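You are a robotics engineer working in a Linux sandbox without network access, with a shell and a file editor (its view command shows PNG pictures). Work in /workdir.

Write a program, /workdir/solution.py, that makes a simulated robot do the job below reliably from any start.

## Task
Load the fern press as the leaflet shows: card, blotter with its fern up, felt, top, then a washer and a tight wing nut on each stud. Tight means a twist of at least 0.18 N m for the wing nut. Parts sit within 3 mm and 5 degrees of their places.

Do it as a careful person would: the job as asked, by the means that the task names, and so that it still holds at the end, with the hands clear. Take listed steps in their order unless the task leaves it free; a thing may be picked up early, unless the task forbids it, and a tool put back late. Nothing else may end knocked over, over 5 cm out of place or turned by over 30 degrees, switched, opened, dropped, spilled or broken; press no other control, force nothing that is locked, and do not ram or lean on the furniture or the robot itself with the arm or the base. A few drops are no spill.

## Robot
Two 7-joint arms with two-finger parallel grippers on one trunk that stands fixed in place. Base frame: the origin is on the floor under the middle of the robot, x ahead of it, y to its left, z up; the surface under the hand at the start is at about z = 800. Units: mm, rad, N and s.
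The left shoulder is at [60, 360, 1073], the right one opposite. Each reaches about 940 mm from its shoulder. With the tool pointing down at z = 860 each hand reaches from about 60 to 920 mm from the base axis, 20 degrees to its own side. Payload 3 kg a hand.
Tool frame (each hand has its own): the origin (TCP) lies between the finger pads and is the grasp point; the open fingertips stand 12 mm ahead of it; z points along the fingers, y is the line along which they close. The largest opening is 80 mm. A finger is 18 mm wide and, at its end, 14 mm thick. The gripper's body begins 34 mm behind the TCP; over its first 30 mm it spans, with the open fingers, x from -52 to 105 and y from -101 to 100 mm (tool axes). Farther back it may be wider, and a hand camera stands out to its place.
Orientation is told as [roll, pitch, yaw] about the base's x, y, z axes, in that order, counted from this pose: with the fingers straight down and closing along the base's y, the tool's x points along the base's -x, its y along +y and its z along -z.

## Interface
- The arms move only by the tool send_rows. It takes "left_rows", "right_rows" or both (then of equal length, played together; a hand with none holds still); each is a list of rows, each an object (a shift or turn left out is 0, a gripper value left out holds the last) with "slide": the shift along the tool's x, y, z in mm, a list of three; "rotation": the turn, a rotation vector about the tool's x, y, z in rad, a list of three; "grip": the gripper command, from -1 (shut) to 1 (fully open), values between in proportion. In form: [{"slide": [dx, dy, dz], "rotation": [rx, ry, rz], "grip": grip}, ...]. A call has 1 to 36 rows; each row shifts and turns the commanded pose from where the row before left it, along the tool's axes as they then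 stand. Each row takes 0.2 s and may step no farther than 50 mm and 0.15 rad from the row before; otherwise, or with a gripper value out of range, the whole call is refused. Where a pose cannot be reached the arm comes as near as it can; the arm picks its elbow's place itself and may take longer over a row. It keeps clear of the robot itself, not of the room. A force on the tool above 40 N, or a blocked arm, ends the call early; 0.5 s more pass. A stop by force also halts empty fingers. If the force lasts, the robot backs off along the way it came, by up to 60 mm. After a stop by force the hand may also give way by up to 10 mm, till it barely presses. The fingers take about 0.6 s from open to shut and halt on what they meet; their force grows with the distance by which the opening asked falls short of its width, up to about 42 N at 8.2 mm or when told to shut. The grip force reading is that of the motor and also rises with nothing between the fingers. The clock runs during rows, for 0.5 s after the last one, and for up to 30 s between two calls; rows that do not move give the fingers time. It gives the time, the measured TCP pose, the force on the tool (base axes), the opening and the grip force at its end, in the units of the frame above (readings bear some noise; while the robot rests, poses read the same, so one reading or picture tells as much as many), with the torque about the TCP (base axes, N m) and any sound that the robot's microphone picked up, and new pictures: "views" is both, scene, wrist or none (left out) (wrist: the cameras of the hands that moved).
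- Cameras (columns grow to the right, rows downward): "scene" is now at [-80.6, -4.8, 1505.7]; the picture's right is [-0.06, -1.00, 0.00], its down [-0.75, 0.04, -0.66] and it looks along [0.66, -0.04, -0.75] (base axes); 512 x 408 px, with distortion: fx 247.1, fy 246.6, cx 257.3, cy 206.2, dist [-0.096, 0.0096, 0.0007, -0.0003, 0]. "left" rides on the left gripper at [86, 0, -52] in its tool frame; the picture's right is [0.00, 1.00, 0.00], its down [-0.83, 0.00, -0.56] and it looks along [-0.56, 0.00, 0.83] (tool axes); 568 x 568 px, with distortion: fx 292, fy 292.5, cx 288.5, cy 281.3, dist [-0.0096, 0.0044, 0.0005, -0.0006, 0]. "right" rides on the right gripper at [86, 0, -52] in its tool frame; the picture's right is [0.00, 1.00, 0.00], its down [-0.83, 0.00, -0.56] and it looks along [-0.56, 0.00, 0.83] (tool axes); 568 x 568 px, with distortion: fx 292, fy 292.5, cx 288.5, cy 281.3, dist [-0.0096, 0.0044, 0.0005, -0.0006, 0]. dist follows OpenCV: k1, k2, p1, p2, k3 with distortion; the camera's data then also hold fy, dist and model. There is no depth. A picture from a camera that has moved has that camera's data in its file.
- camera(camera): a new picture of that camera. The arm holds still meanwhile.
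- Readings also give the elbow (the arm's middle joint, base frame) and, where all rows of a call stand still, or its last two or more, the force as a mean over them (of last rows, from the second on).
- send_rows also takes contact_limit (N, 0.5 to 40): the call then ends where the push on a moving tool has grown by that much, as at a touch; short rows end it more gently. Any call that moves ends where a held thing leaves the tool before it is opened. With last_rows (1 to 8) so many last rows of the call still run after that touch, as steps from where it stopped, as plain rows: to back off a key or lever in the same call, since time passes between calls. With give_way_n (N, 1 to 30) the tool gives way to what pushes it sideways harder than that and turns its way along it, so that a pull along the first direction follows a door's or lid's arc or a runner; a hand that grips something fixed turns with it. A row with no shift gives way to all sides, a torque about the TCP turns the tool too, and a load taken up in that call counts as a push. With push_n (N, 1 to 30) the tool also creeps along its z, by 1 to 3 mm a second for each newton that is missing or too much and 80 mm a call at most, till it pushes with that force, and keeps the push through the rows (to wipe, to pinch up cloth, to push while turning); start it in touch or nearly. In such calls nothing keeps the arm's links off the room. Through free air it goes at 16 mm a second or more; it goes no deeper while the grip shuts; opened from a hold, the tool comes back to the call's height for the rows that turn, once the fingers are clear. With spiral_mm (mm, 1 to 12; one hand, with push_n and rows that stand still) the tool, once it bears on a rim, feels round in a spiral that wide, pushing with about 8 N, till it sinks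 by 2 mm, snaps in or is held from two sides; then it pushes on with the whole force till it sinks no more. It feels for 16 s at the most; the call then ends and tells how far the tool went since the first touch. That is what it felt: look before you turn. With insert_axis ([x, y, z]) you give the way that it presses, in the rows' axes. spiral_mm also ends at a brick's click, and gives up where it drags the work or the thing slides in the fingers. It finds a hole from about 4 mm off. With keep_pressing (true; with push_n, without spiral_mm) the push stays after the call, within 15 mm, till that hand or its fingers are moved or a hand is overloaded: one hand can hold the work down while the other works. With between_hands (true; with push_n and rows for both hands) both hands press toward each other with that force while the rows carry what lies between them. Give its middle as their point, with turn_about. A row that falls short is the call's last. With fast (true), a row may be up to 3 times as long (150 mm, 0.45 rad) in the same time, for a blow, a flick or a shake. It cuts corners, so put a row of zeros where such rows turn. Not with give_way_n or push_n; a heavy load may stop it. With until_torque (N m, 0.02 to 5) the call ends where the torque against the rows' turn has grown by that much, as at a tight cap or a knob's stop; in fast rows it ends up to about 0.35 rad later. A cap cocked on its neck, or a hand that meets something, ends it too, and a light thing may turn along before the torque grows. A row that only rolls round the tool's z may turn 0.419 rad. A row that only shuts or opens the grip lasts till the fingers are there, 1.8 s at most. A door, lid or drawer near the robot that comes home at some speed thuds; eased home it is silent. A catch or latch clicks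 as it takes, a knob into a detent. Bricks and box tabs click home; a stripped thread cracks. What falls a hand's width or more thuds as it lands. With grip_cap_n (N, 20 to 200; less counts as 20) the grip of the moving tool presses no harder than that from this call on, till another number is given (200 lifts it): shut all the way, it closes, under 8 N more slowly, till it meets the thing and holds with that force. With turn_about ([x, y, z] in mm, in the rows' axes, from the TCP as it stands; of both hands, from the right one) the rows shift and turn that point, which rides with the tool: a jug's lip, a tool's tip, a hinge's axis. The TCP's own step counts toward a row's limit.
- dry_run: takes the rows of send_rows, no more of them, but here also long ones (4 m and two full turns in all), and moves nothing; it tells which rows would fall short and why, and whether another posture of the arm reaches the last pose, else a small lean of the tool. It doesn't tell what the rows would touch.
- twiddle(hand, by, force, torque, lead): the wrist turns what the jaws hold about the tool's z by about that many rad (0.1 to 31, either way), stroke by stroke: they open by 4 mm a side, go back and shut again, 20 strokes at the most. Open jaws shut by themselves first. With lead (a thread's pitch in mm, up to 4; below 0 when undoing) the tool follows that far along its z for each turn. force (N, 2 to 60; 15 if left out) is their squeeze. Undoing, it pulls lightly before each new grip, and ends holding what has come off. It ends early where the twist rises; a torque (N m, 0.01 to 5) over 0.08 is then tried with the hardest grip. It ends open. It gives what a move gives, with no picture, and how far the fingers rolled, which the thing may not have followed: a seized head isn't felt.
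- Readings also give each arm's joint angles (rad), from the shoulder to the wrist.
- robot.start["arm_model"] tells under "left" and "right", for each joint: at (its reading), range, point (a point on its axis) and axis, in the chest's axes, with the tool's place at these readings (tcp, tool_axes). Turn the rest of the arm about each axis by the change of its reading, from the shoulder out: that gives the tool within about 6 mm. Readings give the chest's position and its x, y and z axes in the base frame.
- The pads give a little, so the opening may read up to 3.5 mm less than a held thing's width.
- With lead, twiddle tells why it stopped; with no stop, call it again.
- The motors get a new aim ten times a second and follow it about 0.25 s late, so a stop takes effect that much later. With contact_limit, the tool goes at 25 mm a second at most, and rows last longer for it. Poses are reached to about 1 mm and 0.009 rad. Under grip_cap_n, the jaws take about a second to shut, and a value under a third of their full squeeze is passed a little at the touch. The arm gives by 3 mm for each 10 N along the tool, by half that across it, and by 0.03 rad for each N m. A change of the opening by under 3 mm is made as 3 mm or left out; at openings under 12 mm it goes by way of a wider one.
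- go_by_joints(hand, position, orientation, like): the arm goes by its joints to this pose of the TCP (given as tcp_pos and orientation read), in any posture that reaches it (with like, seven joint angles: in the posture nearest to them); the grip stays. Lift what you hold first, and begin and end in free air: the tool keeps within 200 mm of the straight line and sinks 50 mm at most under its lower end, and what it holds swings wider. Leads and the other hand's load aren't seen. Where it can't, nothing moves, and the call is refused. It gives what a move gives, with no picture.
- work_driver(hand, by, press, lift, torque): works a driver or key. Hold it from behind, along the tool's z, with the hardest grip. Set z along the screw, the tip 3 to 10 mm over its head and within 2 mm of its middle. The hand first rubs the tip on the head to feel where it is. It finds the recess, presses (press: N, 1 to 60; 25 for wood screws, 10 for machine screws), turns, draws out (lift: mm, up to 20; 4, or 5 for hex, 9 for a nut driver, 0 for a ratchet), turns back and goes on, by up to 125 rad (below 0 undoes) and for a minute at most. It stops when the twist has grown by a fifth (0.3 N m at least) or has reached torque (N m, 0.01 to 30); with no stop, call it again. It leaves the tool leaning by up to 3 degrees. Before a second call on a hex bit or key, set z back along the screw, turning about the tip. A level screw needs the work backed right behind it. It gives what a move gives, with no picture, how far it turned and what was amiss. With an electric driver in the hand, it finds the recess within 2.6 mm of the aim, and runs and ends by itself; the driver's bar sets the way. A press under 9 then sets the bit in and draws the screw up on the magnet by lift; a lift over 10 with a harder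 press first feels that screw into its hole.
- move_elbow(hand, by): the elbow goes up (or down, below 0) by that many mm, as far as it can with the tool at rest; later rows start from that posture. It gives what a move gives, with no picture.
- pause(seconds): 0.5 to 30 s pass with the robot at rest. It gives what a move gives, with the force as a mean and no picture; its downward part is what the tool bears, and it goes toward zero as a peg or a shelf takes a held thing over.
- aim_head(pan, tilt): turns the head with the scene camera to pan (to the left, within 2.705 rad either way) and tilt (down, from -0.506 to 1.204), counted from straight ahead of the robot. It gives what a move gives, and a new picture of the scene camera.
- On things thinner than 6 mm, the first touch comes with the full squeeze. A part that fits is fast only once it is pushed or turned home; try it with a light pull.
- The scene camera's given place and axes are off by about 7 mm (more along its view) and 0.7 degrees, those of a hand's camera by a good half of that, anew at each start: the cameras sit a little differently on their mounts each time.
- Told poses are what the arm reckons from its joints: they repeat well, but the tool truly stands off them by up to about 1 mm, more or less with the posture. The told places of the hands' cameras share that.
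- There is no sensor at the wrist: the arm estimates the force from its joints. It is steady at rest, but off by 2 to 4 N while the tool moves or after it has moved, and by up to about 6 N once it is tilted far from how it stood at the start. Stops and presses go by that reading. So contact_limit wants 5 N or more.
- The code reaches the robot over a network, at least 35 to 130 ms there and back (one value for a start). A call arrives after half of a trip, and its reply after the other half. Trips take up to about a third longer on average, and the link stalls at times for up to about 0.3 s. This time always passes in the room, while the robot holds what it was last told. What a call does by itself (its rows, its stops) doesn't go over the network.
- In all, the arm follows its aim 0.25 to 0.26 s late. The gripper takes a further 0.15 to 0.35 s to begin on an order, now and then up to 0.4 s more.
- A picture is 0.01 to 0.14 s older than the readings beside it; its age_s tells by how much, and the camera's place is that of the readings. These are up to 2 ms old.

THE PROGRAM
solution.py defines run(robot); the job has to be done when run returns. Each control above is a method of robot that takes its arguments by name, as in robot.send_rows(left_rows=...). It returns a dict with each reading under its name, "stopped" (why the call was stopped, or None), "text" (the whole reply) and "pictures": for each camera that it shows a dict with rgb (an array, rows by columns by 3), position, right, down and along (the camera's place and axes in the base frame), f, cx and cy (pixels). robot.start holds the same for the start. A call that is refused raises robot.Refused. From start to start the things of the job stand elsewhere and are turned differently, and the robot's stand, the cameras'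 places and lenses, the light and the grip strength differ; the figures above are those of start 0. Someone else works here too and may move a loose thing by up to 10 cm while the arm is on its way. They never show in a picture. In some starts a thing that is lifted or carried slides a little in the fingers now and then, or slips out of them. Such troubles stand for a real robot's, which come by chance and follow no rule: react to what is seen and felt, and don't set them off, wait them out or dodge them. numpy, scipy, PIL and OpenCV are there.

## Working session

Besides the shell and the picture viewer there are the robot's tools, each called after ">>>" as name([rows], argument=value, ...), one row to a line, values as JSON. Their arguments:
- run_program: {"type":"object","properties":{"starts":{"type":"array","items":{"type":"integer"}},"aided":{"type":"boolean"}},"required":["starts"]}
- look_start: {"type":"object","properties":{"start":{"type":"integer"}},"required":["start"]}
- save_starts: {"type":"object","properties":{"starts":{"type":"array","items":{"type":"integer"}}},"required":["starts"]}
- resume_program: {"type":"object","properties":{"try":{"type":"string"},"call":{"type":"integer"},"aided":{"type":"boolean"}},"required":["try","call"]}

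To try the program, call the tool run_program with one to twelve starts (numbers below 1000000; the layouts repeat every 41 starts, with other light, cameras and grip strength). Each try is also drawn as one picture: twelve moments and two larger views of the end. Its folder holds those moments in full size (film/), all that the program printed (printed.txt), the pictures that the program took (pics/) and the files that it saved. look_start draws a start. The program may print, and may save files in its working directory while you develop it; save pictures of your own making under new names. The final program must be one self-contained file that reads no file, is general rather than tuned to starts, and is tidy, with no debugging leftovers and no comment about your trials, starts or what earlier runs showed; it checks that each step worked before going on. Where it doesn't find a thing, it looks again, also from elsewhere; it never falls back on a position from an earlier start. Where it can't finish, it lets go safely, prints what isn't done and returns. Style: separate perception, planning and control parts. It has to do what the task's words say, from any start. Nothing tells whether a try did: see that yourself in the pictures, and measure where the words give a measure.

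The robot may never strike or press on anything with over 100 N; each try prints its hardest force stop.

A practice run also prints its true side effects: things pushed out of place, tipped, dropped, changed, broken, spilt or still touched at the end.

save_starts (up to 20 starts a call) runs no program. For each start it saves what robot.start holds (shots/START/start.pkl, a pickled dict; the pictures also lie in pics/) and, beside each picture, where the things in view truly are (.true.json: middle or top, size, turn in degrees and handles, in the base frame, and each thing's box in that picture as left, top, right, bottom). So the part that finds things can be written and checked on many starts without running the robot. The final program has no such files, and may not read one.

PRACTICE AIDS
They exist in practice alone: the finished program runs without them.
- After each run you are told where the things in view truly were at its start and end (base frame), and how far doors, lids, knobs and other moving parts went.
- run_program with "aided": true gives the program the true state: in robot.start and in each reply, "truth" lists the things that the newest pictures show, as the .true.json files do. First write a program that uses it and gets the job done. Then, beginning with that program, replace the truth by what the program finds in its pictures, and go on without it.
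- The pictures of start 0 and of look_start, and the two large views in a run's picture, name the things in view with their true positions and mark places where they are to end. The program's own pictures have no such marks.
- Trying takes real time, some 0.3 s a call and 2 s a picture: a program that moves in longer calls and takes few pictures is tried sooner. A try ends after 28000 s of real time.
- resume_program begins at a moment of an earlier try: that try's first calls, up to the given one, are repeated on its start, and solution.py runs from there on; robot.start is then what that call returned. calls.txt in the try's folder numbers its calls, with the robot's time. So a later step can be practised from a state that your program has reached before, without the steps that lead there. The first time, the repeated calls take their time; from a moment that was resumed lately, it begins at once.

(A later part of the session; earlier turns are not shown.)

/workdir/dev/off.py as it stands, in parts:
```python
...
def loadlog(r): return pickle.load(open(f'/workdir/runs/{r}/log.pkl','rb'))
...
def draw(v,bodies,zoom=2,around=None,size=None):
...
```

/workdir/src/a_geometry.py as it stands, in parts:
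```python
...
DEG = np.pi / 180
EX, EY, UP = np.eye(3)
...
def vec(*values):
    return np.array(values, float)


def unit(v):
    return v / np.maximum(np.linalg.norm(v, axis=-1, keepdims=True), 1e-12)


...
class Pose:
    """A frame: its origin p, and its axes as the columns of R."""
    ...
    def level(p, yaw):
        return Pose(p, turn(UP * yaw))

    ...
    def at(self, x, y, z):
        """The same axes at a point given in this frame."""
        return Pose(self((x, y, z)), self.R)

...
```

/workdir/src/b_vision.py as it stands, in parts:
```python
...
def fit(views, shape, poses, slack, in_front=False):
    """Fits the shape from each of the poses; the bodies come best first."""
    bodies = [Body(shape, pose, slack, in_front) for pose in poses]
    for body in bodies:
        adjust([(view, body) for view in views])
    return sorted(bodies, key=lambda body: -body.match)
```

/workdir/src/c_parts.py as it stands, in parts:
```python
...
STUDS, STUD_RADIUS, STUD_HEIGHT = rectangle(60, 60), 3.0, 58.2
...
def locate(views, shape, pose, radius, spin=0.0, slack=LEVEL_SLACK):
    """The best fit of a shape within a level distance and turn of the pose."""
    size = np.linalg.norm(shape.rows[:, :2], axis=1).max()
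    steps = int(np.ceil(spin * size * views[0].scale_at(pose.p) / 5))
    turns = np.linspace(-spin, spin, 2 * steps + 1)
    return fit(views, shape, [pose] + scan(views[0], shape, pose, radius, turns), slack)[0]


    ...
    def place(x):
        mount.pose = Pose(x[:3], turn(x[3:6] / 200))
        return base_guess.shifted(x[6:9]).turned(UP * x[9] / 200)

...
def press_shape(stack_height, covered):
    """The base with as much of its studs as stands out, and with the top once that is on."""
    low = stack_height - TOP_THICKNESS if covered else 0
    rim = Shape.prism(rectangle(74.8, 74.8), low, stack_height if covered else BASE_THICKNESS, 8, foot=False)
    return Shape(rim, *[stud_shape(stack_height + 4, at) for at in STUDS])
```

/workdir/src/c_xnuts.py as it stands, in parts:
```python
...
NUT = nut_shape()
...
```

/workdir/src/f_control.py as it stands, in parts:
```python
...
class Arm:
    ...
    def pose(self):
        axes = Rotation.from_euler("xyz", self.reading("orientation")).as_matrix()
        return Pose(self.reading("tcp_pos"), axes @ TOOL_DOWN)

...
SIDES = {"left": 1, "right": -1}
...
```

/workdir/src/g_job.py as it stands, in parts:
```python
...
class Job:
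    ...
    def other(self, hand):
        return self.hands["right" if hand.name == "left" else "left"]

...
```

```bash
cd /workdir; nproc; grep -n "" runs/026_start0/out.txt | sed -n '75,260p' | cut -c1-170
```

```text
2
75:408s #311 on stud [ 0.2  0.1 -8.2] [-2.1 -0.1  3. ]
76:410s #313 stroke 180/180 op 13.0 [-0.3 -0.1 12.5] [-1.9  1.5  6.4] T 0.04 
77:418s #317 stroke 90/90 op 13.0 [ 0.1  0.  13.7] [-1.6  0.2  0.2] T -0.1 
78:430s #325 [95] nut 0.75 [ -23.7 -216.8    6.6] tilt 90
79:441s #333 [96] nut in hand 0.57 op 32.8/34.0 lean 90 -> 99 [ 0.   1.8 -0.7] [ 9.2  1.7 -0.5]
80:452s #338 set down [ 0.2 -0.1 23.5] [-0.1 -0.1  0.5]
81:466s #345 [99] nut 0.78 [ 46.4 -51.2  42.5] tilt 1
82:481s #357   [103] stud 0.85 [515.  -59.8 809.7] yaw 0.3 tilt 0.0
83:486s #361 on stud [-0.   0.8 -7.8] [-0.1 -0.4  4.3]
84:489s #363 stroke 180/180 op 13.0 [-0.5 -0.2 12.5] [-4.3 -0.4  6.5] T 0.03 
85:498s #369 stroke 90/90 op 13.0 [-0.1 -0.3 12.8] [-0.2 -0.1  1.1] T 0.02 
86:510s #377 [106] nut 0.68 [-157.7  123.4   -2.4] tilt 86
87:524s #385 [107] nut in hand 0.33 op 14.3/14.0 lean 27 -> 27 [-1.1 -1.  -0.1] [-1.7  0.5 -0.3]
88:537s #390 set down [ 0.8  0.2 22.7] [-1.   0.1 -0.3]
89:543s #396 [110] nut 0.85 [-98.3 214.9   6.5] tilt 90
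90:556s #405 [111] nut in hand 0.86 op 31.9/34.0 lean 91 -> 90 [-0.2  0.1  0.2] [-0.7 -0.7 -0.2]
91:563s #406    !! set_down<turn_nut ['stopped in row 31 (left hand): the held thing left the tool; the commanded pose is now the measured one']
92:563s #406 load_nut: stopped in row 31 (left hand): the held thing left the tool; the commanded pose is now the measured one
93:576s #413 [114] nut 0.75 [ 140.5 -235.6    6.3] tilt 90
94:586s #421 [115] nut in hand 0.96 op 33.0/34.0 lean 90 -> 91 [-0.5  0.6 -0. ] [ 1.1  0.9 -0.7]
95:601s #427 set down [-0.6 -0.7 23.2] [-0.7 -0.6  1.1]
96:611s #433 [118] nut 0.86 [ 45.1 -51.1  42.4] tilt 1
97:628s #446   [122] stud 0.94 [634.8 -59.3 809.6] yaw 0.3 tilt 0.0
98:637s #455 on stud [-0.1 -0.1 -7.3] [-0.4  0.2  2.7]
99:640s #457 stroke 180/180 op 13.0 [-0.3 -0.3 12.6] [-1.3  0.9  1.7] T 0.01 
100:648s #462 stroke 90/90 op 13.0 [-0.   0.3 12.9] [0.2 1.6 0.8] T -0.02 
101:662s #475 [128] nut 0.03 [214.5  -5.8  -4.2] tilt 65
102:668s #481 [131] nut 0.00 [216.8 -62.9  20.7] tilt 109
103:684s #494 [137] nut 0.71 [52.6 33.4 42.5] tilt 2
104:691s #500 [140] nut 0.35 [219.5  67.6   8.9] tilt 173
105:697s #506 [143] nut 0.79 [52.5 33.2 42.4] tilt 2
106:713s #518   [147] stud 0.65 [515.2  61.4 809.7] yaw 0.3 tilt 0.0
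107:717s #520 on stud [-0.6 -0.1 -7.8] [-3.1  1.4  5.5]
108:720s #522 stroke 180/180 op 13.0 [ 0.2  0.  12.9] [-4.4  1.5  8.3] T 0.07 
109:727s #526 stroke 90/90 op 13.0 [-0.3 -0.1 13.5] [-0.9 -0.9  1.1] T -0.05 
110:735s #530   [148] press base 0.77 [573.8  -0.1 809.8] yaw 0.2 tilt 0.0
111:743s #532 hold [ 1.3  0.4 -0.8] [-0.3 -0.4  3.8] 0.8
112:744s #533 hold [ 0.5 -0.4 -1.3] [ 0.1 -0.2  6.2] 0.8
113:744s #534 hold [ 1.  -0.3 -1.3] [-0.4 -0.1  7.3] 0.8
114:745s #535 hold [ 1.1 -0.1 -1.5] [-0.2 -1.6  7.3] 0.8
115:753s #542   [151] nut on its stud 0.84 [634.2  61.2 859.2] yaw -89.0 tilt 0.1
116:761s #547 stroke 91/91 op 13.0 [-0.5  0.  13.4] [-0.5  0.2  0. ] T -0.09 
117:770s #553 stroke 181/180 op 13.0 [-1.3  0.  13.2] [-5.3  2.1  2.3] T 0.03 
118:780s #559 stroke 181/180 op 13.0 [-0.3 -0.2 12.9] [-5.4 -0.5  0.5] T 0.04 
119:790s #566 stroke 180/180 op 13.0 [ 0.5  0.  13. ] [-1.1  0.6  0.4] T 0.03 
120:800s #572 stroke 180/180 op 13.0 [-0.3  0.1 13.3] [-4.1 -0.2 -0.6] T 0.04 
121:809s #578 stroke 180/180 op 13.0 [ 0.2  0.1 12.5] [-1.7 -0.2  0.3] T 0.06 
122:819s #585 stroke 180/180 op 13.0 [-0.3 -0.1 12.8] [-0.4  0.2  0.8] T 0.0 
123:829s #591 stroke 180/180 op 13.0 [-0.3  0.2 12.7] [-0.8  1.3  1.2] T -0.03 
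124:839s #597 stroke 180/180 op 13.0 [-0.8 -0.2 13.3] [-5.3  1.7  0.4] T -0.01 
125:848s #601 stroke 180/180 op 13.0 [-0.   0.1 11.8] [-1.3  4.7  0.1] T -0.01 
126:858s #607 stroke 180/180 op 13.0 [-0.2 -0.2 13.1] [-4.6  1.5  0.9] T 0.09 
127:868s #612 stroke 180/180 op 13.0 [-0.3  0.4 12.1] [-3.1  1.1  0.5] T 0.01 
128:878s #617 stroke 180/180 op 13.0 [-0.   0.4 12.9] [-0.4  0.2  0.1] T -0.04 
129:889s #622 stroke 180/180 op 13.0 [-0.2  0.  12.8] [-1.   2.6  0.2] T -0.04 
130:898s #626 stroke 180/180 op 13.0 [-0.1  0.  13.7] [ 0.3 -0.2  0.3] T -0.01 
131:909s #631    !! screw_stroke<tighten ['stopped in row 13 (left hand): the torque grew by the amount asked; the commanded pose is now the measured one']
132:909s #631 stroke 175/180 op 12.3 [ 0.7 -0.5 13.4] [-0.9  0.6  1.5] T 0.19 LOCKED
133:910s #632 tightened 2 -0.1529154446488974 7.667969336353053 [-2.2 -1.7  5. ]
134:915s #638   [154] nut on its stud 0.70 [515.   64.6 859.5] yaw -92.0 tilt 1.7
135:924s #645 stroke 88/88 op 13.0 [ 0.3 -0.2 13.5] [-2.7  0.7  1. ] T 0.02 
136:934s #652 stroke 180/180 op 13.0 [-0.3  0.2 13.2] [-1.8 -2.6  0.3] T -0.09 
137:943s #658 stroke 180/180 op 13.0 [-0.2 -0.  13.3] [-1.1 -0.7  3.1] T -0.01 
138:952s #662 stroke 180/180 op 13.0 [-0.6  0.2 12.2] [-2.5 -0.1 -0.3] T 0.14 
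139:960s #666 stroke 180/180 op 13.0 [-0.5  0.5 12.1] [-2.5  1.   2.9] T 0.03 
140:969s #670 stroke 180/180 op 13.0 [-0.5  0.7 12. ] [-2.   2.2  1.1] T -0.04 
141:979s #677 stroke 180/180 op 13.0 [-0.5  0.4 13.5] [-1.6  3.1  0.1] T -0.06 
142:989s #684 stroke 180/180 op 13.0 [-0.5  0.9 13.4] [-1.6  3.2 -0.1] T -0.08 
143:998s #689 stroke 180/180 op 13.0 [-0.5  0.7 12. ] [-2.2  5.3  2.2] T 0.03 
144:1007s #694 stroke 180/180 op 13.0 [-0.4  0.8 12.1] [-5.6  2.8  0.9] T -0.08 
145:1018s #700 stroke 180/180 op 13.0 [ 0.5 -0.  12.8] [-1.1 -2.   1. ] T -0.11 
146:1027s #705 stroke 180/180 op 13.0 [-0.7  0.1 12.9] [-4.8  0.8  1.1] T -0.1 
147:1036s #709 stroke 180/180 op 13.0 [-0.5  0.6 12.2] [-1.1 -0.7  1. ] T -0.07 
148:1047s #716 stroke 181/180 op 13.0 [-0.6  0.4 13.3] [-4.8  3.   1.4] T 0.12 
149:1058s #721 stroke 181/180 op 13.0 [-0.5  0.3 13.1] [-2.6  3.4  0.6] T 0.0 
150:1066s #725    !! screw_stroke<tighten ['stopped in row 12 (left hand): the torque grew by the amount asked; the commanded pose is now the measured one']
151:1066s #725 stroke 140/180 op 12.3 [ 1.1  1.3 14.4] [-1.   2.4  0.2] T 0.4 LOCKED
152:1067s #726 tightened 3 0.3156781607025323 7.565469980211901 [-4.4 -3.1  3.7]
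153:1079s #730   [155] press base 0.27 [569.7   2.6 809.5] yaw -2.6 tilt 0.0
154:1081s #732   [156] press base 0.65 [557.5  -7.3 809.6] yaw -14.3 tilt 0.0
155:1083s #734   [157] press base 0.85 [558.3  -7.3 809.7] yaw -15.2 tilt 0.0
156:1091s #736 hold [ 0.4 -1.3 -2.4] [-3.9 -1.2  3.1] 2.3
157:1091s #737 hold [ 0.3 -1.1 -2.4] [-4.6 -0.6  6.8] 2.3
158:1092s #738 hold [ 0.4 -0.9 -2.5] [-4.7 -0.5  7. ] 2.3
159:1093s #739 hold [ 0.1 -1.1 -2.5] [-4.8 -0.5  9.4] 2.3
160:1101s #746   [160] nut on its stud 0.78 [483.7 -49.9 859.2] yaw -106.3 tilt 2.4
161:1109s #753 stroke 89/89 op 13.0 [ 0.3 -0.1 13.6] [0.4 0.3 1.5] T -0.12 
162:1120s #760 stroke 180/180 op 13.0 [-0.1  0.3 13.4] [-0.6  0.6  2.8] T -0.09 
163:1128s #765 stroke 180/180 op 13.0 [-0.3 -0.  13. ] [-0.3  0.6  1.1] T -0.11 
164:1138s #772 stroke 180/180 op 13.0 [-0.6  0.1 12.6] [-3.8 -0.7  1.3] T 0.03 
165:1147s #776 stroke 180/180 op 13.0 [-0.3 -0.1 13.5] [-0.6 -0.9  3.5] T 0.03 
166:1156s #780 stroke 180/180 op 13.0 [-0.1 -0.3 13.1] [-0.9  0.2  4. ] T -0.03 
167:1164s #785 stroke 180/180 op 13.0 [-0.7  0.1 12.9] [-4.5 -2.   2.3] T -0.02 
168:1175s #791 stroke 180/180 op 13.0 [-0.9  0.2 13.4] [-4.6 -0.2  2.3] T -0.21 
169:1184s #795 stroke 180/180 op 13.0 [-0.6  0.2 12.2] [-3.9  0.2  0.7] T -0.13 
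170:1197s #802 stroke 180/180 op 13.0 [-0.6  0.3 12.6] [-3.7 -1.6  0.5] T 0.03 
171:1206s #807 stroke 180/180 op 13.0 [-0.5 -0.3 13.1] [-3.6 -0.1  1.4] T -0.11 
172:1218s #814 stroke 180/180 op 12.8 [-0.4 -0.1 13.9] [0.  0.4 0.9] T -0.01 
173:1227s #819 stroke 180/180 op 13.0 [-0.8  0.1 13.4] [-3.4 -2.6  0.7] T -0.15 
174:1236s #824 stroke 180/180 op 13.0 [-0.8  0.1 13.5] [ 1.  -0.6  0.8] T -0.03 
175:1246s #829 stroke 180/180 op 12.8 [-0.9  0.2 14. ] [-4.2 -0.9  1.3] T 0.07 
176:1256s #834    !! screw_stroke<tighten ['stopped in row 10 (right hand): the torque grew by the amount asked; the commanded pose is now the measured one']
177:1256s #834 stroke 119/180 op 12.1 [-0.5  0.3 14.2] [-1.3 -0.4  0.5] T 0.06 LOCKED
178:1257s #835 tightened 0 0.019848666881671306 7.502066891756272 [-4.  -1.3  1.7]
179:1263s #841   [163] nut on its stud 0.88 [592.  -98.7 859.1] yaw -88.8 tilt 0.4
180:1270s #846 stroke 107/106 op 13.0 [-0.5  0.3 13.4] [-0.2  1.1 -0.1] T 0.14 
181:1278s #850 stroke 180/180 op 13.0 [-0.3  0.  13. ] [-0.5 -0.4  0.9] T -0.04 
182:1287s #856 stroke 180/180 op 13.0 [-0.6  0.  12.9] [-0.5  0.   0.1] T -0.02 
183:1297s #863 stroke 180/180 op 13.0 [-0.4 -0.3 13.4] [-0.1  0.3  2.7] T -0.11 
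184:1305s #867 stroke 180/180 op 13.0 [-0.6  0.2 11.9] [-0.7  0.5  0.6] T -0.07 
185:1313s #871 stroke 180/180 op 13.0 [-0.4  0.3 11.7] [-1.3  0.   0.4] T 0.05 
186:1323s #877 stroke 181/180 op 13.0 [-0.2 -0.7 12.7] [ 0.2 -4.1  1. ] T -0.12 
187:1332s #882 stroke 180/180 op 13.0 [-0.5  1.  12.2] [0.3 0.7 0.7] T -0.12 
188:1342s #887 stroke 180/180 op 13.0 [-0.2  0.1 12.2] [ 0.  -0.6  0.1] T -0.22 
189:1352s #893 stroke 180/180 op 13.0 [ 0.   0.4 13.1] [-0.9  2.3  0.8] T -0.11 
190:1362s #899 stroke 180/180 op 13.0 [ 0.  -0.2 12.6] [-0.6  0.6  0.6] T -0.1 
191:1373s #904 stroke 180/180 op 13.0 [-0.2 -0.2 13. ] [-0.3  1.1 -0.5] T -0.13 
192:1385s #911 stroke 180/180 op 13.0 [-0.1 -0.3 13.2] [-1.1 -2.5  0.3] T 0.05 
193:1395s #915 stroke 180/180 op 13.0 [-1.1  0.4 13.2] [-0.3  0.6 -0.6] T -0.1 
194:1408s #922 stroke 180/180 op 13.0 [-0.7  0.4 13.4] [ 0.3  0.6 -1.1] T -0.09 
195:1418s #926 stroke 180/180 op 12.8 [-1.2 -0.3 14.1] [-2.1 -1.5  0.9] T 0.06 
196:1430s #932    !! screw_stroke<tighten ['stopped in row 13 (right hand): the torque grew by the amount asked; the commanded pose is now the measured one']
197:1430s #932 stroke 179/180 op 12.3 [-0.5 -0.3 12.9] [ 0.5 -1.2  1.4] T 0.08 LOCKED
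198:1431s #933 tightened 1 -0.7488721978440935 8.218337653941148 [-3.5 -2.1  2.4]
199:1449s #940 END real 7629 cpu 36 pictures 166
```

```bash
cd /workdir; grep -h "END real" runs/02[2-6]*/out.txt | tr '\n' ';'; echo; grep -l twiddle runs/*/calls.txt; for f in $(grep -l twiddle runs/*/calls.txt); do d=$(dirname $f); echo == $d; grep -B1 twiddle $f | cut -c1-150 | head -8; cat $d/out.txt $d/printed.txt 2>/dev/null | grep -i -E "rolled|twist" | cut -c1-420 | head -5; done
```

```text
0s #150 END real 390 cpu 15 pictures 59;0s #278 END real 693 cpu 17 pictures 92;193s #116 END real 334 cpu 11 pictures 44;156s #89 END real 251 cpu 9 pictures 37;266s #155 END real 447 cpu 14 pictures 57;475s #308 END real 820 cpu 17 pictures 92;449s #301 END real 791 cpu 17 pictures 92;454s #301 END real 759 cpu 17 pictures 92;259s #151 END real 438 cpu 13 pictures 54;162s #95 END real 260 cpu 10 pictures 40;106s #62 END real 222 cpu 8 pictures 25;420s #276 END real 720 cpu 16 pictures 88;12s #7 END real 15 cpu 1 pictures 2;15s #7 END real 17 cpu 1 pictures 2;4s #2 END real 4 cpu 1 pictures 0;4s #2 END real 4 cpu 1 pictures 0;4s #2 END real 3 cpu 1 pictures 0;13s #7 END real 17 cpu 1 pictures 2;268s #178 END real 394 cpu 15 pictures 45;250s #160 END real 374 cpu 13 pictures 41;1449s #940 END real 7629 cpu 36 pictures 166;242s #155 END real 320 cpu 13 pictures 46;
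runs/006_start0/calls.txt
runs/019_start4/calls.txt
runs/020_start4/calls.txt
runs/021_start4/calls.txt
== runs/006_start0
41 63.6 s camera
42 126.2 s twiddle
--
44 126.3 s camera
45 191.7 s twiddle
--
47 191.8 s camera
48 264.9 s twiddle
twiddle t 126.2 [518.2, 65.2, 870.5] [0.007, 0.0, 1.744] F [-1.5, 0.2, 0.1] T [-0.05, -0.1, 0.03] op 42.5 0.1  ['fingers rolled: 13.788', 'strokes: 5']
twiddle t 191.7 [519.0, 68.5, 869.4] [-0.002, -0.004, 1.742] F [-0.8, -1.1, -0.7] T [0.11, -0.02, -0.04] op 41.6 0.0  ['fingers rolled: 12.566', 'strokes: 5']
twiddle t 264.9 [519.3, 69.0, 868.2] [-0.007, 0.001, -2.733] F [-1.3, 0.1, 1.1] T [-0.01, 0.08, -0.05] op 41.6 0.0 the twist at the wrist rose to the torque asked for ['fingers rolled: 10.681', 'strokes: 6', 'stopped: the twist at the wrist rose to the torque asked for']
== runs/019_start4
299 454.0 s send_rows
300 463.3 s twiddle
   !! twiddle ['fingers rolled: 3.002', 'strokes: 2']
== runs/020_start4
256 383.8 s send_rows
257 418.9 s twiddle
--
259 419.1 s camera
260 437.6 s twiddle
--
262 437.8 s camera
263 503.1 s twiddle
   !! twiddle ['fingers rolled: 3.456', 'strokes: 6', 'stopped: the twist at the wrist rose to the torque asked for']
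   !! twiddle ['fingers rolled: 2.234', 'strokes: 3', 'stopped: the twist at the wrist rose to the torque asked for']
   !! twiddle ['fingers rolled: 3.613', 'strokes: 5']
== runs/021_start4
299 454.0 s send_rows
300 463.3 s twiddle
301 536.0 s twiddle
--
303 536.2 s camera
304 549.1 s twiddle
--
306 549.3 s camera
['stopped', 'text', 'clock', 'left_tcp_pos', 'left_orientation', 'left_ft_force', 'left_mean force', 'left_torque', 'left_opening', 'left_gripper_force', 'left_joint angles', 'left_elbow', 'right_tcp_pos', 'right_orientation', 'right_ft_force', 'right_mean force', 'right_torque', 'right_opening', 'right_gripper_force', 'right_joint angles', 'right_elbow', 'chest position', 'chest axes', 'head pan, tilt', 'fingers rol
   !! twiddle ['fingers rolled: 6.912', 'strokes: 7']
   !! twiddle ['fingers rolled: 0.035', 'strokes: 2', 'stopped: the twist at the wrist rose to the torque asked for']
   !! twiddle ['fingers rolled: 0.035', 'strokes: 2', 'stopped: the twist at the wrist rose to the torque asked for']
```

```bash
cd /workdir; cat dev/e6.py | head -60; sed -n '522,534p' runs/026_start0/calls.txt | cut -c1-200; ls runs | tr '\n' ' '
```

```text
def body(link,rec):
    a=min((Arm(link,n) for n in('left','right')),key=lambda a:flat_distance(a.pose.p,(616,59)))
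    for t in (.2,.3,.5):
        r=link.call('twiddle',hand=a.name,by=14,torque=t,lead=1); st(a,f'twiddle {swing_and_yaw(a.pose.R)[1]/DEG:.0f} {link.readings["clock"]}'); rec.pic(a.name); rec.pic('scene')
522 719.8 s send_rows
523 721.5 s send_rows
524 724.2 s send_rows
525 725.9 s send_rows
526 727.2 s send_rows
527 728.4 s send_rows
528 731.4 s send_rows
529 735.3 s send_rows
530 735.3 s camera
531 740.4 s send_rows
532 742.8 s send_rows
533 743.5 s send_rows
534 744.3 s send_rows
002_start1 005_start0 006_start0 007_start0 007_start37 007_start4 008_start0 008_start37 008_start4 009_start0 009_start14 009_start16 009_start19 009_start25 009_start3 009_start32 009_start37 009_start39 009_start4 009_start7 009_start9 010_start4 011_start4 012_start4 013_start4 014_start4 015_start4 016_start4 017_start4 018_start4 019_start4 020_start4 021_start4 022_start14 022_start4 023_start0 023_start12 023_start16 023_start19 023_start23 023_start3 023_start30 023_start32 023_start37 023_start39 024_start0 024_start16 024_start37 024_start39 024_start4 024_start40 025_start37 025_start4 026_start0 026_start37 
```

```bash
cd /workdir; cat runs/006_start0/out.txt runs/006_start0/printed.txt 2>/dev/null | tail -14 | cut -c1-260; echo; tail -12 runs/021_start4/out.txt | cut -c1-260; echo; grep -A3 twiddle runs/020_start4/out.txt | cut -c1-220 | head -20
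```

```text
   TRUE wing nut [371.0, 114.0, 807.0] 5.0 88 [795.0, 820.0]
   TRUE wing nut [518.0, 66.0, 867.0] 123.0 0 [857.0, 876.0]
   TRUE press base [575.0, 3.0, 838.0] -93.0 0 [809.0, 867.0]
real 183.24476552009583
twiddle t 191.7 [519.0, 68.5, 869.4] [-0.002, -0.004, 1.742] F [-0.8, -1.1, -0.7] T [0.11, -0.02, -0.04] op 41.6 0.0  ['fingers rolled: 12.566', 'strokes: 5']
   TRUE wing nut [371.0, 114.0, 807.0] 5.0 88 [795.0, 820.0]
   TRUE wing nut [519.0, 68.0, 865.0] 124.0 0 [855.0, 874.0]
   TRUE press base [574.0, 3.0, 838.0] -94.0 0 [809.0, 867.0]
real 272.9410638809204
twiddle t 264.9 [519.3, 69.0, 868.2] [-0.007, 0.001, -2.733] F [-1.3, 0.1, 1.1] T [-0.01, 0.08, -0.05] op 41.6 0.0 the twist at the wrist rose to the torque asked for ['fingers rolled: 10.681', 'strokes: 6', 'stopped: the twist at the wrist rose to the torque 
   TRUE wing nut [371.0, 114.0, 807.0] 5.0 88 [795.0, 820.0]
   TRUE wing nut [522.0, 70.0, 863.0] -134.0 0 [854.0, 873.0]
   TRUE press base [538.0, -13.0, 838.0] -124.0 0 [809.0, 867.0]
real 373.6765413284302

['stopped', 'text', 'clock', 'left_tcp_pos', 'left_orientation', 'left_ft_force', 'left_mean force', 'left_torque', 'left_opening', 'left_gripper_force', 'left_joint angles', 'left_elbow', 'right_tcp_pos', 'right_orientation', 'right_ft_force', 'right_mean for
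   !! twiddle ['fingers rolled: 6.912', 'strokes: 7']
   twiddle -60 536.0 left [618.8  60.  870.1] miss [ 2.3  0.2 -0.2] F [ 1.5 -3.   0.4] T [ 0.17  0.1  -0.06] op 41.2 q [ 0.25  0.54  0.26  1.87 -0.19  0.76 -0.43]
   !! twiddle ['fingers rolled: 0.035', 'strokes: 2', 'stopped: the twist at the wrist rose to the torque asked for']
   twiddle -66 549.1 left [617.9  60.  870.9] miss [1.4 0.2 0.6] F [ 1.2 -3.4  2. ] T [ 0.24  0.11 -0.02] op 20.7 q [ 0.23  0.54  0.28  1.88 -0.2   0.76 -0.53]
   !! twiddle ['fingers rolled: 0.035', 'strokes: 2', 'stopped: the twist at the wrist rose to the torque asked for']
   twiddle -72 561.4 left [617.4  60.9 871.7] miss [0.9 1.1 1.4] F [ 1.9 -3.8  1.3] T [ 0.34  0.18 -0.01] op 21.4 q [ 0.21  0.53  0.3   1.89 -0.22  0.76 -0.63]

   !! twiddle ['fingers rolled: 3.456', 'strokes: 6', 'stopped: the twist at the wrist rose to the torque asked for']
   twiddle 50 418.9 right [616.   59.6 870. ] miss [-0.9  0.7 -0.9] F [-2.1  1.2  0.1] T [-0.02 -0.29 -0.03] op 22.1 q [ 0.45  0.7   0.24  1.59 -0.2   0.87 -0.1 ]
   !! twiddle ['fingers rolled: 2.234', 'strokes: 3', 'stopped: the twist at the wrist rose to the torque asked for']
   twiddle -56 437.6 right [615.5  59.2 869.9] miss [-1.4  0.3 -1. ] F [-1.2  0.9  0.5] T [ 0.06 -0.13 -0.07] op 21.4 q [ 0.73  0.69 -0.1   1.6   0.08  0.86  1.59]
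   !! twiddle ['fingers rolled: 3.613', 'strokes: 5']
   twiddle 87 503.1 right [617.5  53.4 871.2] miss [ 0.6 -5.5  0.3] F [0.2 2.5 1.9] T [-0.13 -0.02 -0.12] op 41.6 q [ 0.36  0.71  0.34  1.6  -0.29  0.88 -0.72]
```

```bash
cd /workdir; cat > /tmp/a.py <<'E'
import sys; sys.path.insert(0,'/workdir/dev'); from off import *
for r in ('006_start0','020_start4','021_start4'):
    try: L=loadlog(r)
    except Exception as e: print(r,e); continue
    print(r,len(L))
    for e in L[-9:]:
        t=e.get('truth')
        if t:
            items=t if isinstance(t,list) else t.get('things',t)
            print(round(e['read']['clock']), [(x['name'][-8:],x.get('middle',x.get('top'))[2],x.get('turn')) for x in items if any(k in x['name'] for k in ('nut','top','felt','washer')) and x.get('middle',x.get('top'))[2]>830])
E
python3 /tmp/a.py
```

```text
006_start0 14Traceback (most recent call last):
  File "/tmp/a.py", line 10, in <module>
    print(round(e['read']['clock']), [(x['name'][-8:],x.get('middle',x.get('top'))[2],x.get('turn')) for x in items if any(k in x['name'] for k in ('nut','top','felt','washer')) and x.get('middle',x.get('top'))[2]>830])
                                                                                                                                                                                      ~~~~~~~~~~~~~~~~~~~~~~~~~~~~^^^
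TypeError: 'NoneType' object is not subscriptable
```

```bash
cd /workdir; cat > /tmp/a.py <<'E'
import sys; sys.path.insert(0,'/workdir/dev'); from off import *
R=Run('026_start0')
last=None
for i,e in enumerate(R.L):
    h=e['cam']
    if h=='scene' or (e['tag']==last and i%3): continue
    last=e['tag']
    r=e['read']; sh=vec(60,360*SIDES[h],1073); v=R[i]
    w=v.tool((0,0,-210))-sh; el=np.array(r[h+'_elbow'])-sh
    n=unit(np.cross(UP,w)); u=unit(np.cross(w,n))
    if i>60: print(i,h[0],e['tag'][:22],round(r['clock']),'sw',round(np.arctan2(el@n,el@u)/DEG*SIDES[h]),np.round(r[h+'_joint angles'],1), end=' | ' if i%2 else '\n')
vs=[R[164],R[165]]
p=R.place(165)
for v in vs: v.screens=[]
b=locate(vs,press_shape(p.stack_height,True),p.base,30,0.3,(6,6,3,0.02,0.02,0.08)); print(b.match,b.pose.p,b.pose.yaw/DEG,b.pose.tilt/DEG)
for k in range(4):
    s=b.pose.at(*STUDS[k],p.stack_height+2)
    f=fit(vs,NUT,[Pose.level(s.p,y) for y in np.arange(0,3.14,0.2)],(2,2,2,0.01,0.01,0.2))[0]; print(k,f.match,f.pose.p-s.p)
out([draw(v,[b],2,b.pose.p+UP*40,(700,600)) for v in vs],2)
E
python3 /tmp/a.py
```

```text
61 r load_washer<run 274 sw 6 [ 0.2  0.3  0.4  2.2 -0.2  0.7 -2.4] | 62 r close_views<inspect_wa 276 sw 4 [ 0.3  0.1  0.5  2.4 -0.1  0.6 -2.3]
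63 r close_views<inspect_wa 278 sw 3 [ 0.4  0.1  0.3  2.4 -0.1  0.6 -0.8] | 65 r pick_washer<load_washe 293 sw 8 [ 0.3  0.3  0.4  2.4 -0.2  0.5 -2.2] | 66 r pinpoint_stud<load_was 297 sw -4 [ 0.6  0.5 -0.1  1.8  0.1  0.8  0.4]
69 r load_washer<run 312 sw 13 [ 0.1  0.5  0.4  1.8 -0.3  0.8 -2.5] | 70 l close_views<inspect_wa 319 sw 2 [ 0.1  0.1  0.6  2.5 -0.   0.6  0.7]
72 l close_views<inspect_wa 323 sw 2 [-0.   0.1  0.7  2.5 -0.1  0.6 -2.4]
73 l pick_washer<load_washe 332 sw 10 [ 0.1  0.3  0.5  2.5 -0.3  0.4 -0.3] | 74 l pinpoint_stud<load_was 336 sw 28 [-0.2  0.7  0.8  1.8 -0.6  0.9 -2.3]
75 l pinpoint_stud<load_was 338 sw 16 [ 0.   0.6  0.5  1.8 -0.3  0.8 -0.9] | 77 l load_washer<run 346 sw 7 [ 0.3  0.5  0.2  1.8 -0.2  0.8  0.6] | 78 l close_views<inspect_wa 348 sw 3 [ 0.4  0.1  0.3  2.4 -0.1  0.6  0.8]
81 l pick_washer<load_washe 363 sw 11 [ 0.2  0.3  0.5  2.4 -0.3  0.5 -2.2] | 82 l pinpoint_stud<load_was 365 sw 9 [ 0.   0.3  0.5  2.2 -0.2  0.7 -2.4]
84 l pinpoint_stud<load_was 369 sw 2 [ 0.5  0.2  0.1  2.2 -0.1  0.7  0.6]
85 l load_washer<run 381 sw 2 [ 0.5  0.2  0.1  2.2 -0.1  0.7  0.6] | 86 l close_views<inspect_nu 383 sw 0 [ 0.4 -0.1  0.1  2.7  0.   0.6  0.5]
87 l close_views<inspect_nu 385 sw 0 [ 0.5 -0.1  0.   2.7  0.   0.6 -1.1] | 89 l pick_nut<load_nut 394 sw 0 [ 0.5  0.2  0.   2.7 -0.   0.3 -1.3] | 90 l pinpoint_stud<load_nut 398 sw 4 [ 0.4  0.5  0.1  1.8 -0.1  0.8 -2.6]
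93 r close_views<inspect_nu 426 sw 3 [-0.6  0.1  0.9  2.5 -0.1  0.6  0.4] | 96 r turn_nut<pick_nut 441 sw 12 [-0.5  0.3  0.8  2.5 -0.4  0.5  1.1]
97 r close_views<inspect_nu 462 sw 20 [-0.2  0.5  0.8  2.  -0.4  0.8 -2.3] | 99 r close_views<inspect_nu 466 sw 5 [ 0.3  0.4  0.2  2.  -0.1  0.8  0.6] | 100 r pick_nut<load_nut 475 sw 6 [ 0.3  0.5  0.2  2.  -0.2  0.7  0.6]
101 r pinpoint_stud<load_nut 477 sw 4 [ 0.3  0.3  0.2  2.2 -0.1  0.7  0.7] | 102 r pinpoint_stud<load_nut 479 sw 9 [ 0.1  0.3  0.5  2.2 -0.2  0.7 -0.8]
104 l close_views<inspect_nu 506 sw -3 [ 0.4 -0.2  0.3  2.7  0.1  0.6  0.6]
105 l close_views<inspect_nu 508 sw -1 [ 0.5 -0.2  0.2  2.7  0.   0.6 -0.9] | 107 l turn_nut<pick_nut 524 sw 8 [-0.1  0.1  0.8  2.7 -1.8  0.4 -0.7] | 108 l close_views<inspect_nu 539 sw -4 [ 0.  -0.2  0.4  2.7  0.1  0.6  0.3]
111 l turn_nut<pick_nut 556 sw 1 [ 0.1  0.   0.3  2.8 -0.   0.4 -0.4] | 112 r close_views<inspect_nu 572 sw 8 [-0.1  0.5  0.3  1.9 -0.2  0.8  0.3]
114 r close_views<inspect_nu 576 sw 27 [-0.5  0.6  0.8  1.9 -0.6  0.9 -2.6]
115 r turn_nut<pick_nut 586 sw 26 [-0.4  0.7  0.7  1.9 -0.6  0.8 -2. ] | 116 r close_views<inspect_nu 607 sw 15 [-0.   0.4  0.6  2.  -0.3  0.8  0.8]
117 r close_views<inspect_nu 609 sw 25 [-0.3  0.5  0.9  2.  -0.5  0.9 -0.7] | 119 r pick_nut<load_nut 622 sw 17 [ 0.   0.5  0.5  2.  -0.4  0.7  0.8] | 120 r pinpoint_stud<load_nut 624 sw 19 [-0.   0.6  0.5  1.8 -0.4  0.9  0.7]
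123 r sweep<find_nuts 651 sw 11 [-0.8  0.2  1.1  2.2 -0.2  0.8 -1.2] | 126 r close_views<inspect_nu 658 sw -53 [-1.9 -1.   2.   1.5  1.   1.2  0. ]
129 r close_views<inspect_nu 664 sw -27 [-2.1 -0.7  2.4  1.7  0.5  1.  -3. ] | 132 l sweep<find_nuts 674 sw 0 [ 0.2  0.1  0.1  2.2 -0.   0.8 -1.4]
135 l close_views<inspect_nu 680 sw 14 [ 0.1  0.4  0.5  2.  -0.3  0.8  0.8] | 138 l close_views<inspect_nu 687 sw 40 [-0.3  0.8  0.9  1.7 -0.8  1.1 -2.3]
141 l close_views<inspect_nu 693 sw 13 [ 0.1  0.4  0.5  2.  -0.3  0.8  0.7] | 144 l pick_nut<load_nut 706 sw 25 [-0.1  0.6  0.7  1.9 -0.6  0.8 -0.8]
145 l pinpoint_stud<load_nut 709 sw 28 [-0.5  0.5  1.1  2.2 -0.7  0.8 -2.1] | 147 l pinpoint_stud<load_nut 713 sw 9 [ 0.   0.3  0.5  2.2 -0.2  0.7  0.7] | 148 r find_base<tighten_side 735 sw -57 [-1.3 -1.   1.7  1.9  1.   1.3  0. ]
149 l close_views<tighten 749 sw 28 [-0.2  0.6  0.8  1.8 -0.6  1.   0.8] | 150 l close_views<tighten 751 sw 42 [-0.4  0.8  1.1  1.8 -0.8  1.1 -0.6]
153 l close_views<tighten 913 sw 37 [-0.6  0.6  1.3  2.2 -0.8  0.9 -0.4] | 155 l find_base<tighten_side 1079 sw -17 [-1.7 -0.4  2.3  2.   0.4  0.9  0.4] | 156 l find_base<tighten_side 1081 sw 4 [-1.4  0.1  2.2  2.1 -0.1  1.1  0.8]
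158 r close_views<tighten 1096 sw -67 [-1.1 -1.1  1.6  2.2  1.2  1.3  0.1]
159 r close_views<tighten 1099 sw -56 [-1.1 -0.9  1.7  2.2  1.1  1.2 -1.4] | 162 r close_views<tighten 1261 sw -59 [-1.5 -1.   1.8  1.9  1.1  1.2 -1.5]
164 l _after<run 1443 sw -14 [-1.8 -0.3  2.4  2.   0.3  0.9  0.5]
165 l _after<run 1446 sw -14 [-2.  -0.3  2.4  2.2  1.2  0.8 -2. ] | 0.7073170731707317 [563.62 -17.49 809.4 ] -25.65346189576671 0.07807118879751869
0 0.8702702702702703 [ 0.32 -0.58 -0.06]
1 0.8743169398907104 [ 0.46 -0.39 -0.32]
2 0.8541666666666666 [ 0.35 -0.06 -0.23]
3 0.8900523560209425 [ 0.12 -0.46 -0.1 ]
```

View /workdir/pics/a.png

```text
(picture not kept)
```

```bash
cd /workdir
cat dev/p1.py; cat tab.py | head -30; time python3 dev/p1.py | tail -50 | cut -c1-200
```

```text
from off import *
import tab
for s in range(41):
    T=tab.load(s); c=[t for t in T if t['name']=='fern blotter'][0]['centre']; B=Pose((c[0]-5,c[1]+215,809.3))
    st=pickle.load(open(f'/workdir/shots/{s}/start.pkl','rb')); M={h:ArmModel(st,h) for h in SIDES}
    p=Workplace(B); p.stack=['card','blotter','felt','top']; p.washers=[B.at(*a) for a in RAIL_PLACES]
    def nut(t,roll=0):
        x=heading(t['yaw']*DEG); z=UP if t['tilt']==0 else heading((t['yaw']-90)*DEG)
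        return Pose(t['centre'],turn(z*roll*DEG)@np.c_[x,np.cross(z,x),z]).at(0,0,-9.5)
    N=[t for t in T if t['name']=='wing nut' and t['tilt'] in (0,90) and t['centre'][2]>815]; p.nuts=[nut(t) for t in N]; o=[]; t0=time.time()
    for w in p.washers:
        g=washer_grasp(p,w,M[p.side_of(w.p)]); o.append('NONE' if not g else f"{'f' if g.on_floor else 'd'}{swing_and_yaw(g.pose.R)[1]/DEG:.0f}")
    p.washers=[]
    for k,t in enumerate(N):
        h=p.side_of(t['centre']); r=''
        for roll in ((0,17,-17) if t['tilt'] else (0,)):
            p.nuts[k]=n=nut(t,roll)
            if not t['tilt']: r+='B' if boss_grasp(p,n,M[h]) else 'NOBOSS'; continue
            g=nut_grasp(p,n,M[h])
            if not g: r+='X'; continue
            held=g.pose.inverse()@n; u=stand_up_pose(p,held,g.opening,M[h],SIDES[h])
            r+=('S' if p.side_of(u.p)==h else 'O') if u else 'l' if lay_down_pose(p,held,g.opening,SIDES[h]) else '?'
            if g.width<30: r+=f'{g.width:.0f}'
        if r not in('SSS','B'): o.append(f"{r}@{B.local(t['centre'])[:2].astype(int)}")
    print(s,*o,*[f'hold{M[h].room(holding_pose(p,SIDES[h])):.2f}' for h in SIDES if M[h].room(holding_pose(p,SIDES[h]))<.2],f'{time.time()-t0:.0f}s')
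import json,sys,glob
def load(s):
    T={}
    for c in ['scene','left','right']:
        for t in json.load(open(f'shots/{s}/pics/000_{c}.true.json'))['things']:
            T[(t['name'],tuple(t.get('centre',[])))]=t
    return list(T.values())
if __name__=='__main__':
  for s in map(int,sys.argv[1:]):
    T=load(s)
    b=[t for t in T if t['name']=='fern press board']
    c=[t for t in T if t['name']=='fern blotter']
    o=b[0]['centre'] if b else [c[0]['centre'][0]-5,c[0]['centre'][1]+215,0]
    print('---',s,o,b[0]['yaw'] if b else None,end=' ')
    for t in T:
        if 'size' not in t: print('??',t);continue
        rel=[int(t['centre'][0]-o[0]),int(t['centre'][1]-o[1]),int(t['centre'][2])]
        std={'brown backing card':[115,-215,879],'fern blotter':[5,-215,879],'blue felt pad':[60,-215,879],'press top':[50,215,839],'press base':[45,0,838]}
        if t['name'] in std:
            if rel!=std[t['name']] or t['yaw']!=-90: print('DIFF',t['name'],rel,t['yaw'],t['tilt'],end=' ')
        elif t['name']=='washer':
            if rel[0]!=-100 or abs(rel[1]) not in (25,75): print('DIFFw',rel,end='')
        elif t['name']=='wing nut': print('N',rel,int(t['yaw']),t['tilt'],end='|')
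        elif 'leaflet' in t['name']: print('L',rel[:2],int(t['yaw']),end='|')
    print()
0 d-60 f180 f180 d70 1s
1 d-60 f180 f180 d70 Sl14l14@[ -41 -156] 2s
2 d-60 f180 f180 d70 1s
3 d-60 f180 f180 d-120 Sl14l14@[-136 -163] lll@[ -61 -216] 2s
4 d-60 f180 f180 d70 l14l14l14@[-87 116] 2s
5 d-60 f180 f180 d70 2s
6 d-60 f180 f180 d70 Sl14l14@[-124 -218] 2s
7 d-60 f180 f180 d70 1s
8 d-60 f180 f180 d70 Sl14l14@[-58 134] Sl14l14@[-127 -142] 2s
9 d-60 f180 f180 d70 l14l14l14@[-11 105] 2s
10 d-70 f180 f180 d70 Sll@[-95 109] 2s
11 d-60 f180 f180 d70 Sll@[-46 107] l14l14l14@[ -41 -251] 2s
12 d-60 f180 f180 d70 1s
13 d-60 f180 f180 d70 2s
14 d-60 f180 f180 d70 lll@[-90 113] Sll@[-149 -186] 2s
15 d-60 f180 f180 d70 1s
16 d-60 f180 f180 d70 ll30l30@[ 53 104] 2s
17 d-60 f180 f180 d70 Sll@[-119  132] 2s
18 d-60 f180 f180 d60 Sl14l14@[-103  121] ll14l14@[-129 -205] 2s
19 d-60 f180 f180 d70 l14l14l14@[  83 -130] 1s
20 d-60 f180 f180 d70 2s
21 d-60 f180 f180 d70 2s
22 d-60 f180 f180 d70 1s
23 d-60 f180 f180 d70 2s
24 d-60 f180 f180 d70 Sll@[-113  122] 2s
25 d-60 f180 f180 d70 Sl14l14@[ -63 -146] 2s
26 d-60 f180 f180 d70 lll@[-87 119] 2s
27 d-70 f180 f180 d70 ll14l14@[-74 106] 2s
28 d-60 f180 f180 d70 Sl14l14@[-139 -156] 2s
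29 d-60 f180 f180 d70 lll@[ -88 -162] 2s
30 d-60 f180 f180 d70 ll14l14@[-59 125] 2s
31 d-60 f180 f180 d70 2s
32 d-60 f180 f180 d60 l14l14l14@[-126 -198] 3s
33 d-60 f180 f180 d70 2s
34 d-60 f180 f180 d70 Sl14l14@[ -58 -147] 2s
35 d-60 f180 f180 d70 ll14l14@[-145 -259] 2s
36 d-60 f180 f180 d70 1s
37 d-60 f180 f0 d60 l14l14l14@[-112  123] ll23l23@[-129 -148] 7s
38 d-60 f180 f180 d60 ll14l14@[-126 -163] 2s
39 d-60 f180 f180 d70 XXX@[ 42 101] SXX@[-6 97] SlS@[-137 -165] 4s
40 d-60 f180 f180 d60 Sll@[-134  -41] 2s
real	1m24.318s
user	1m22.044s
sys	0m0.369s
```

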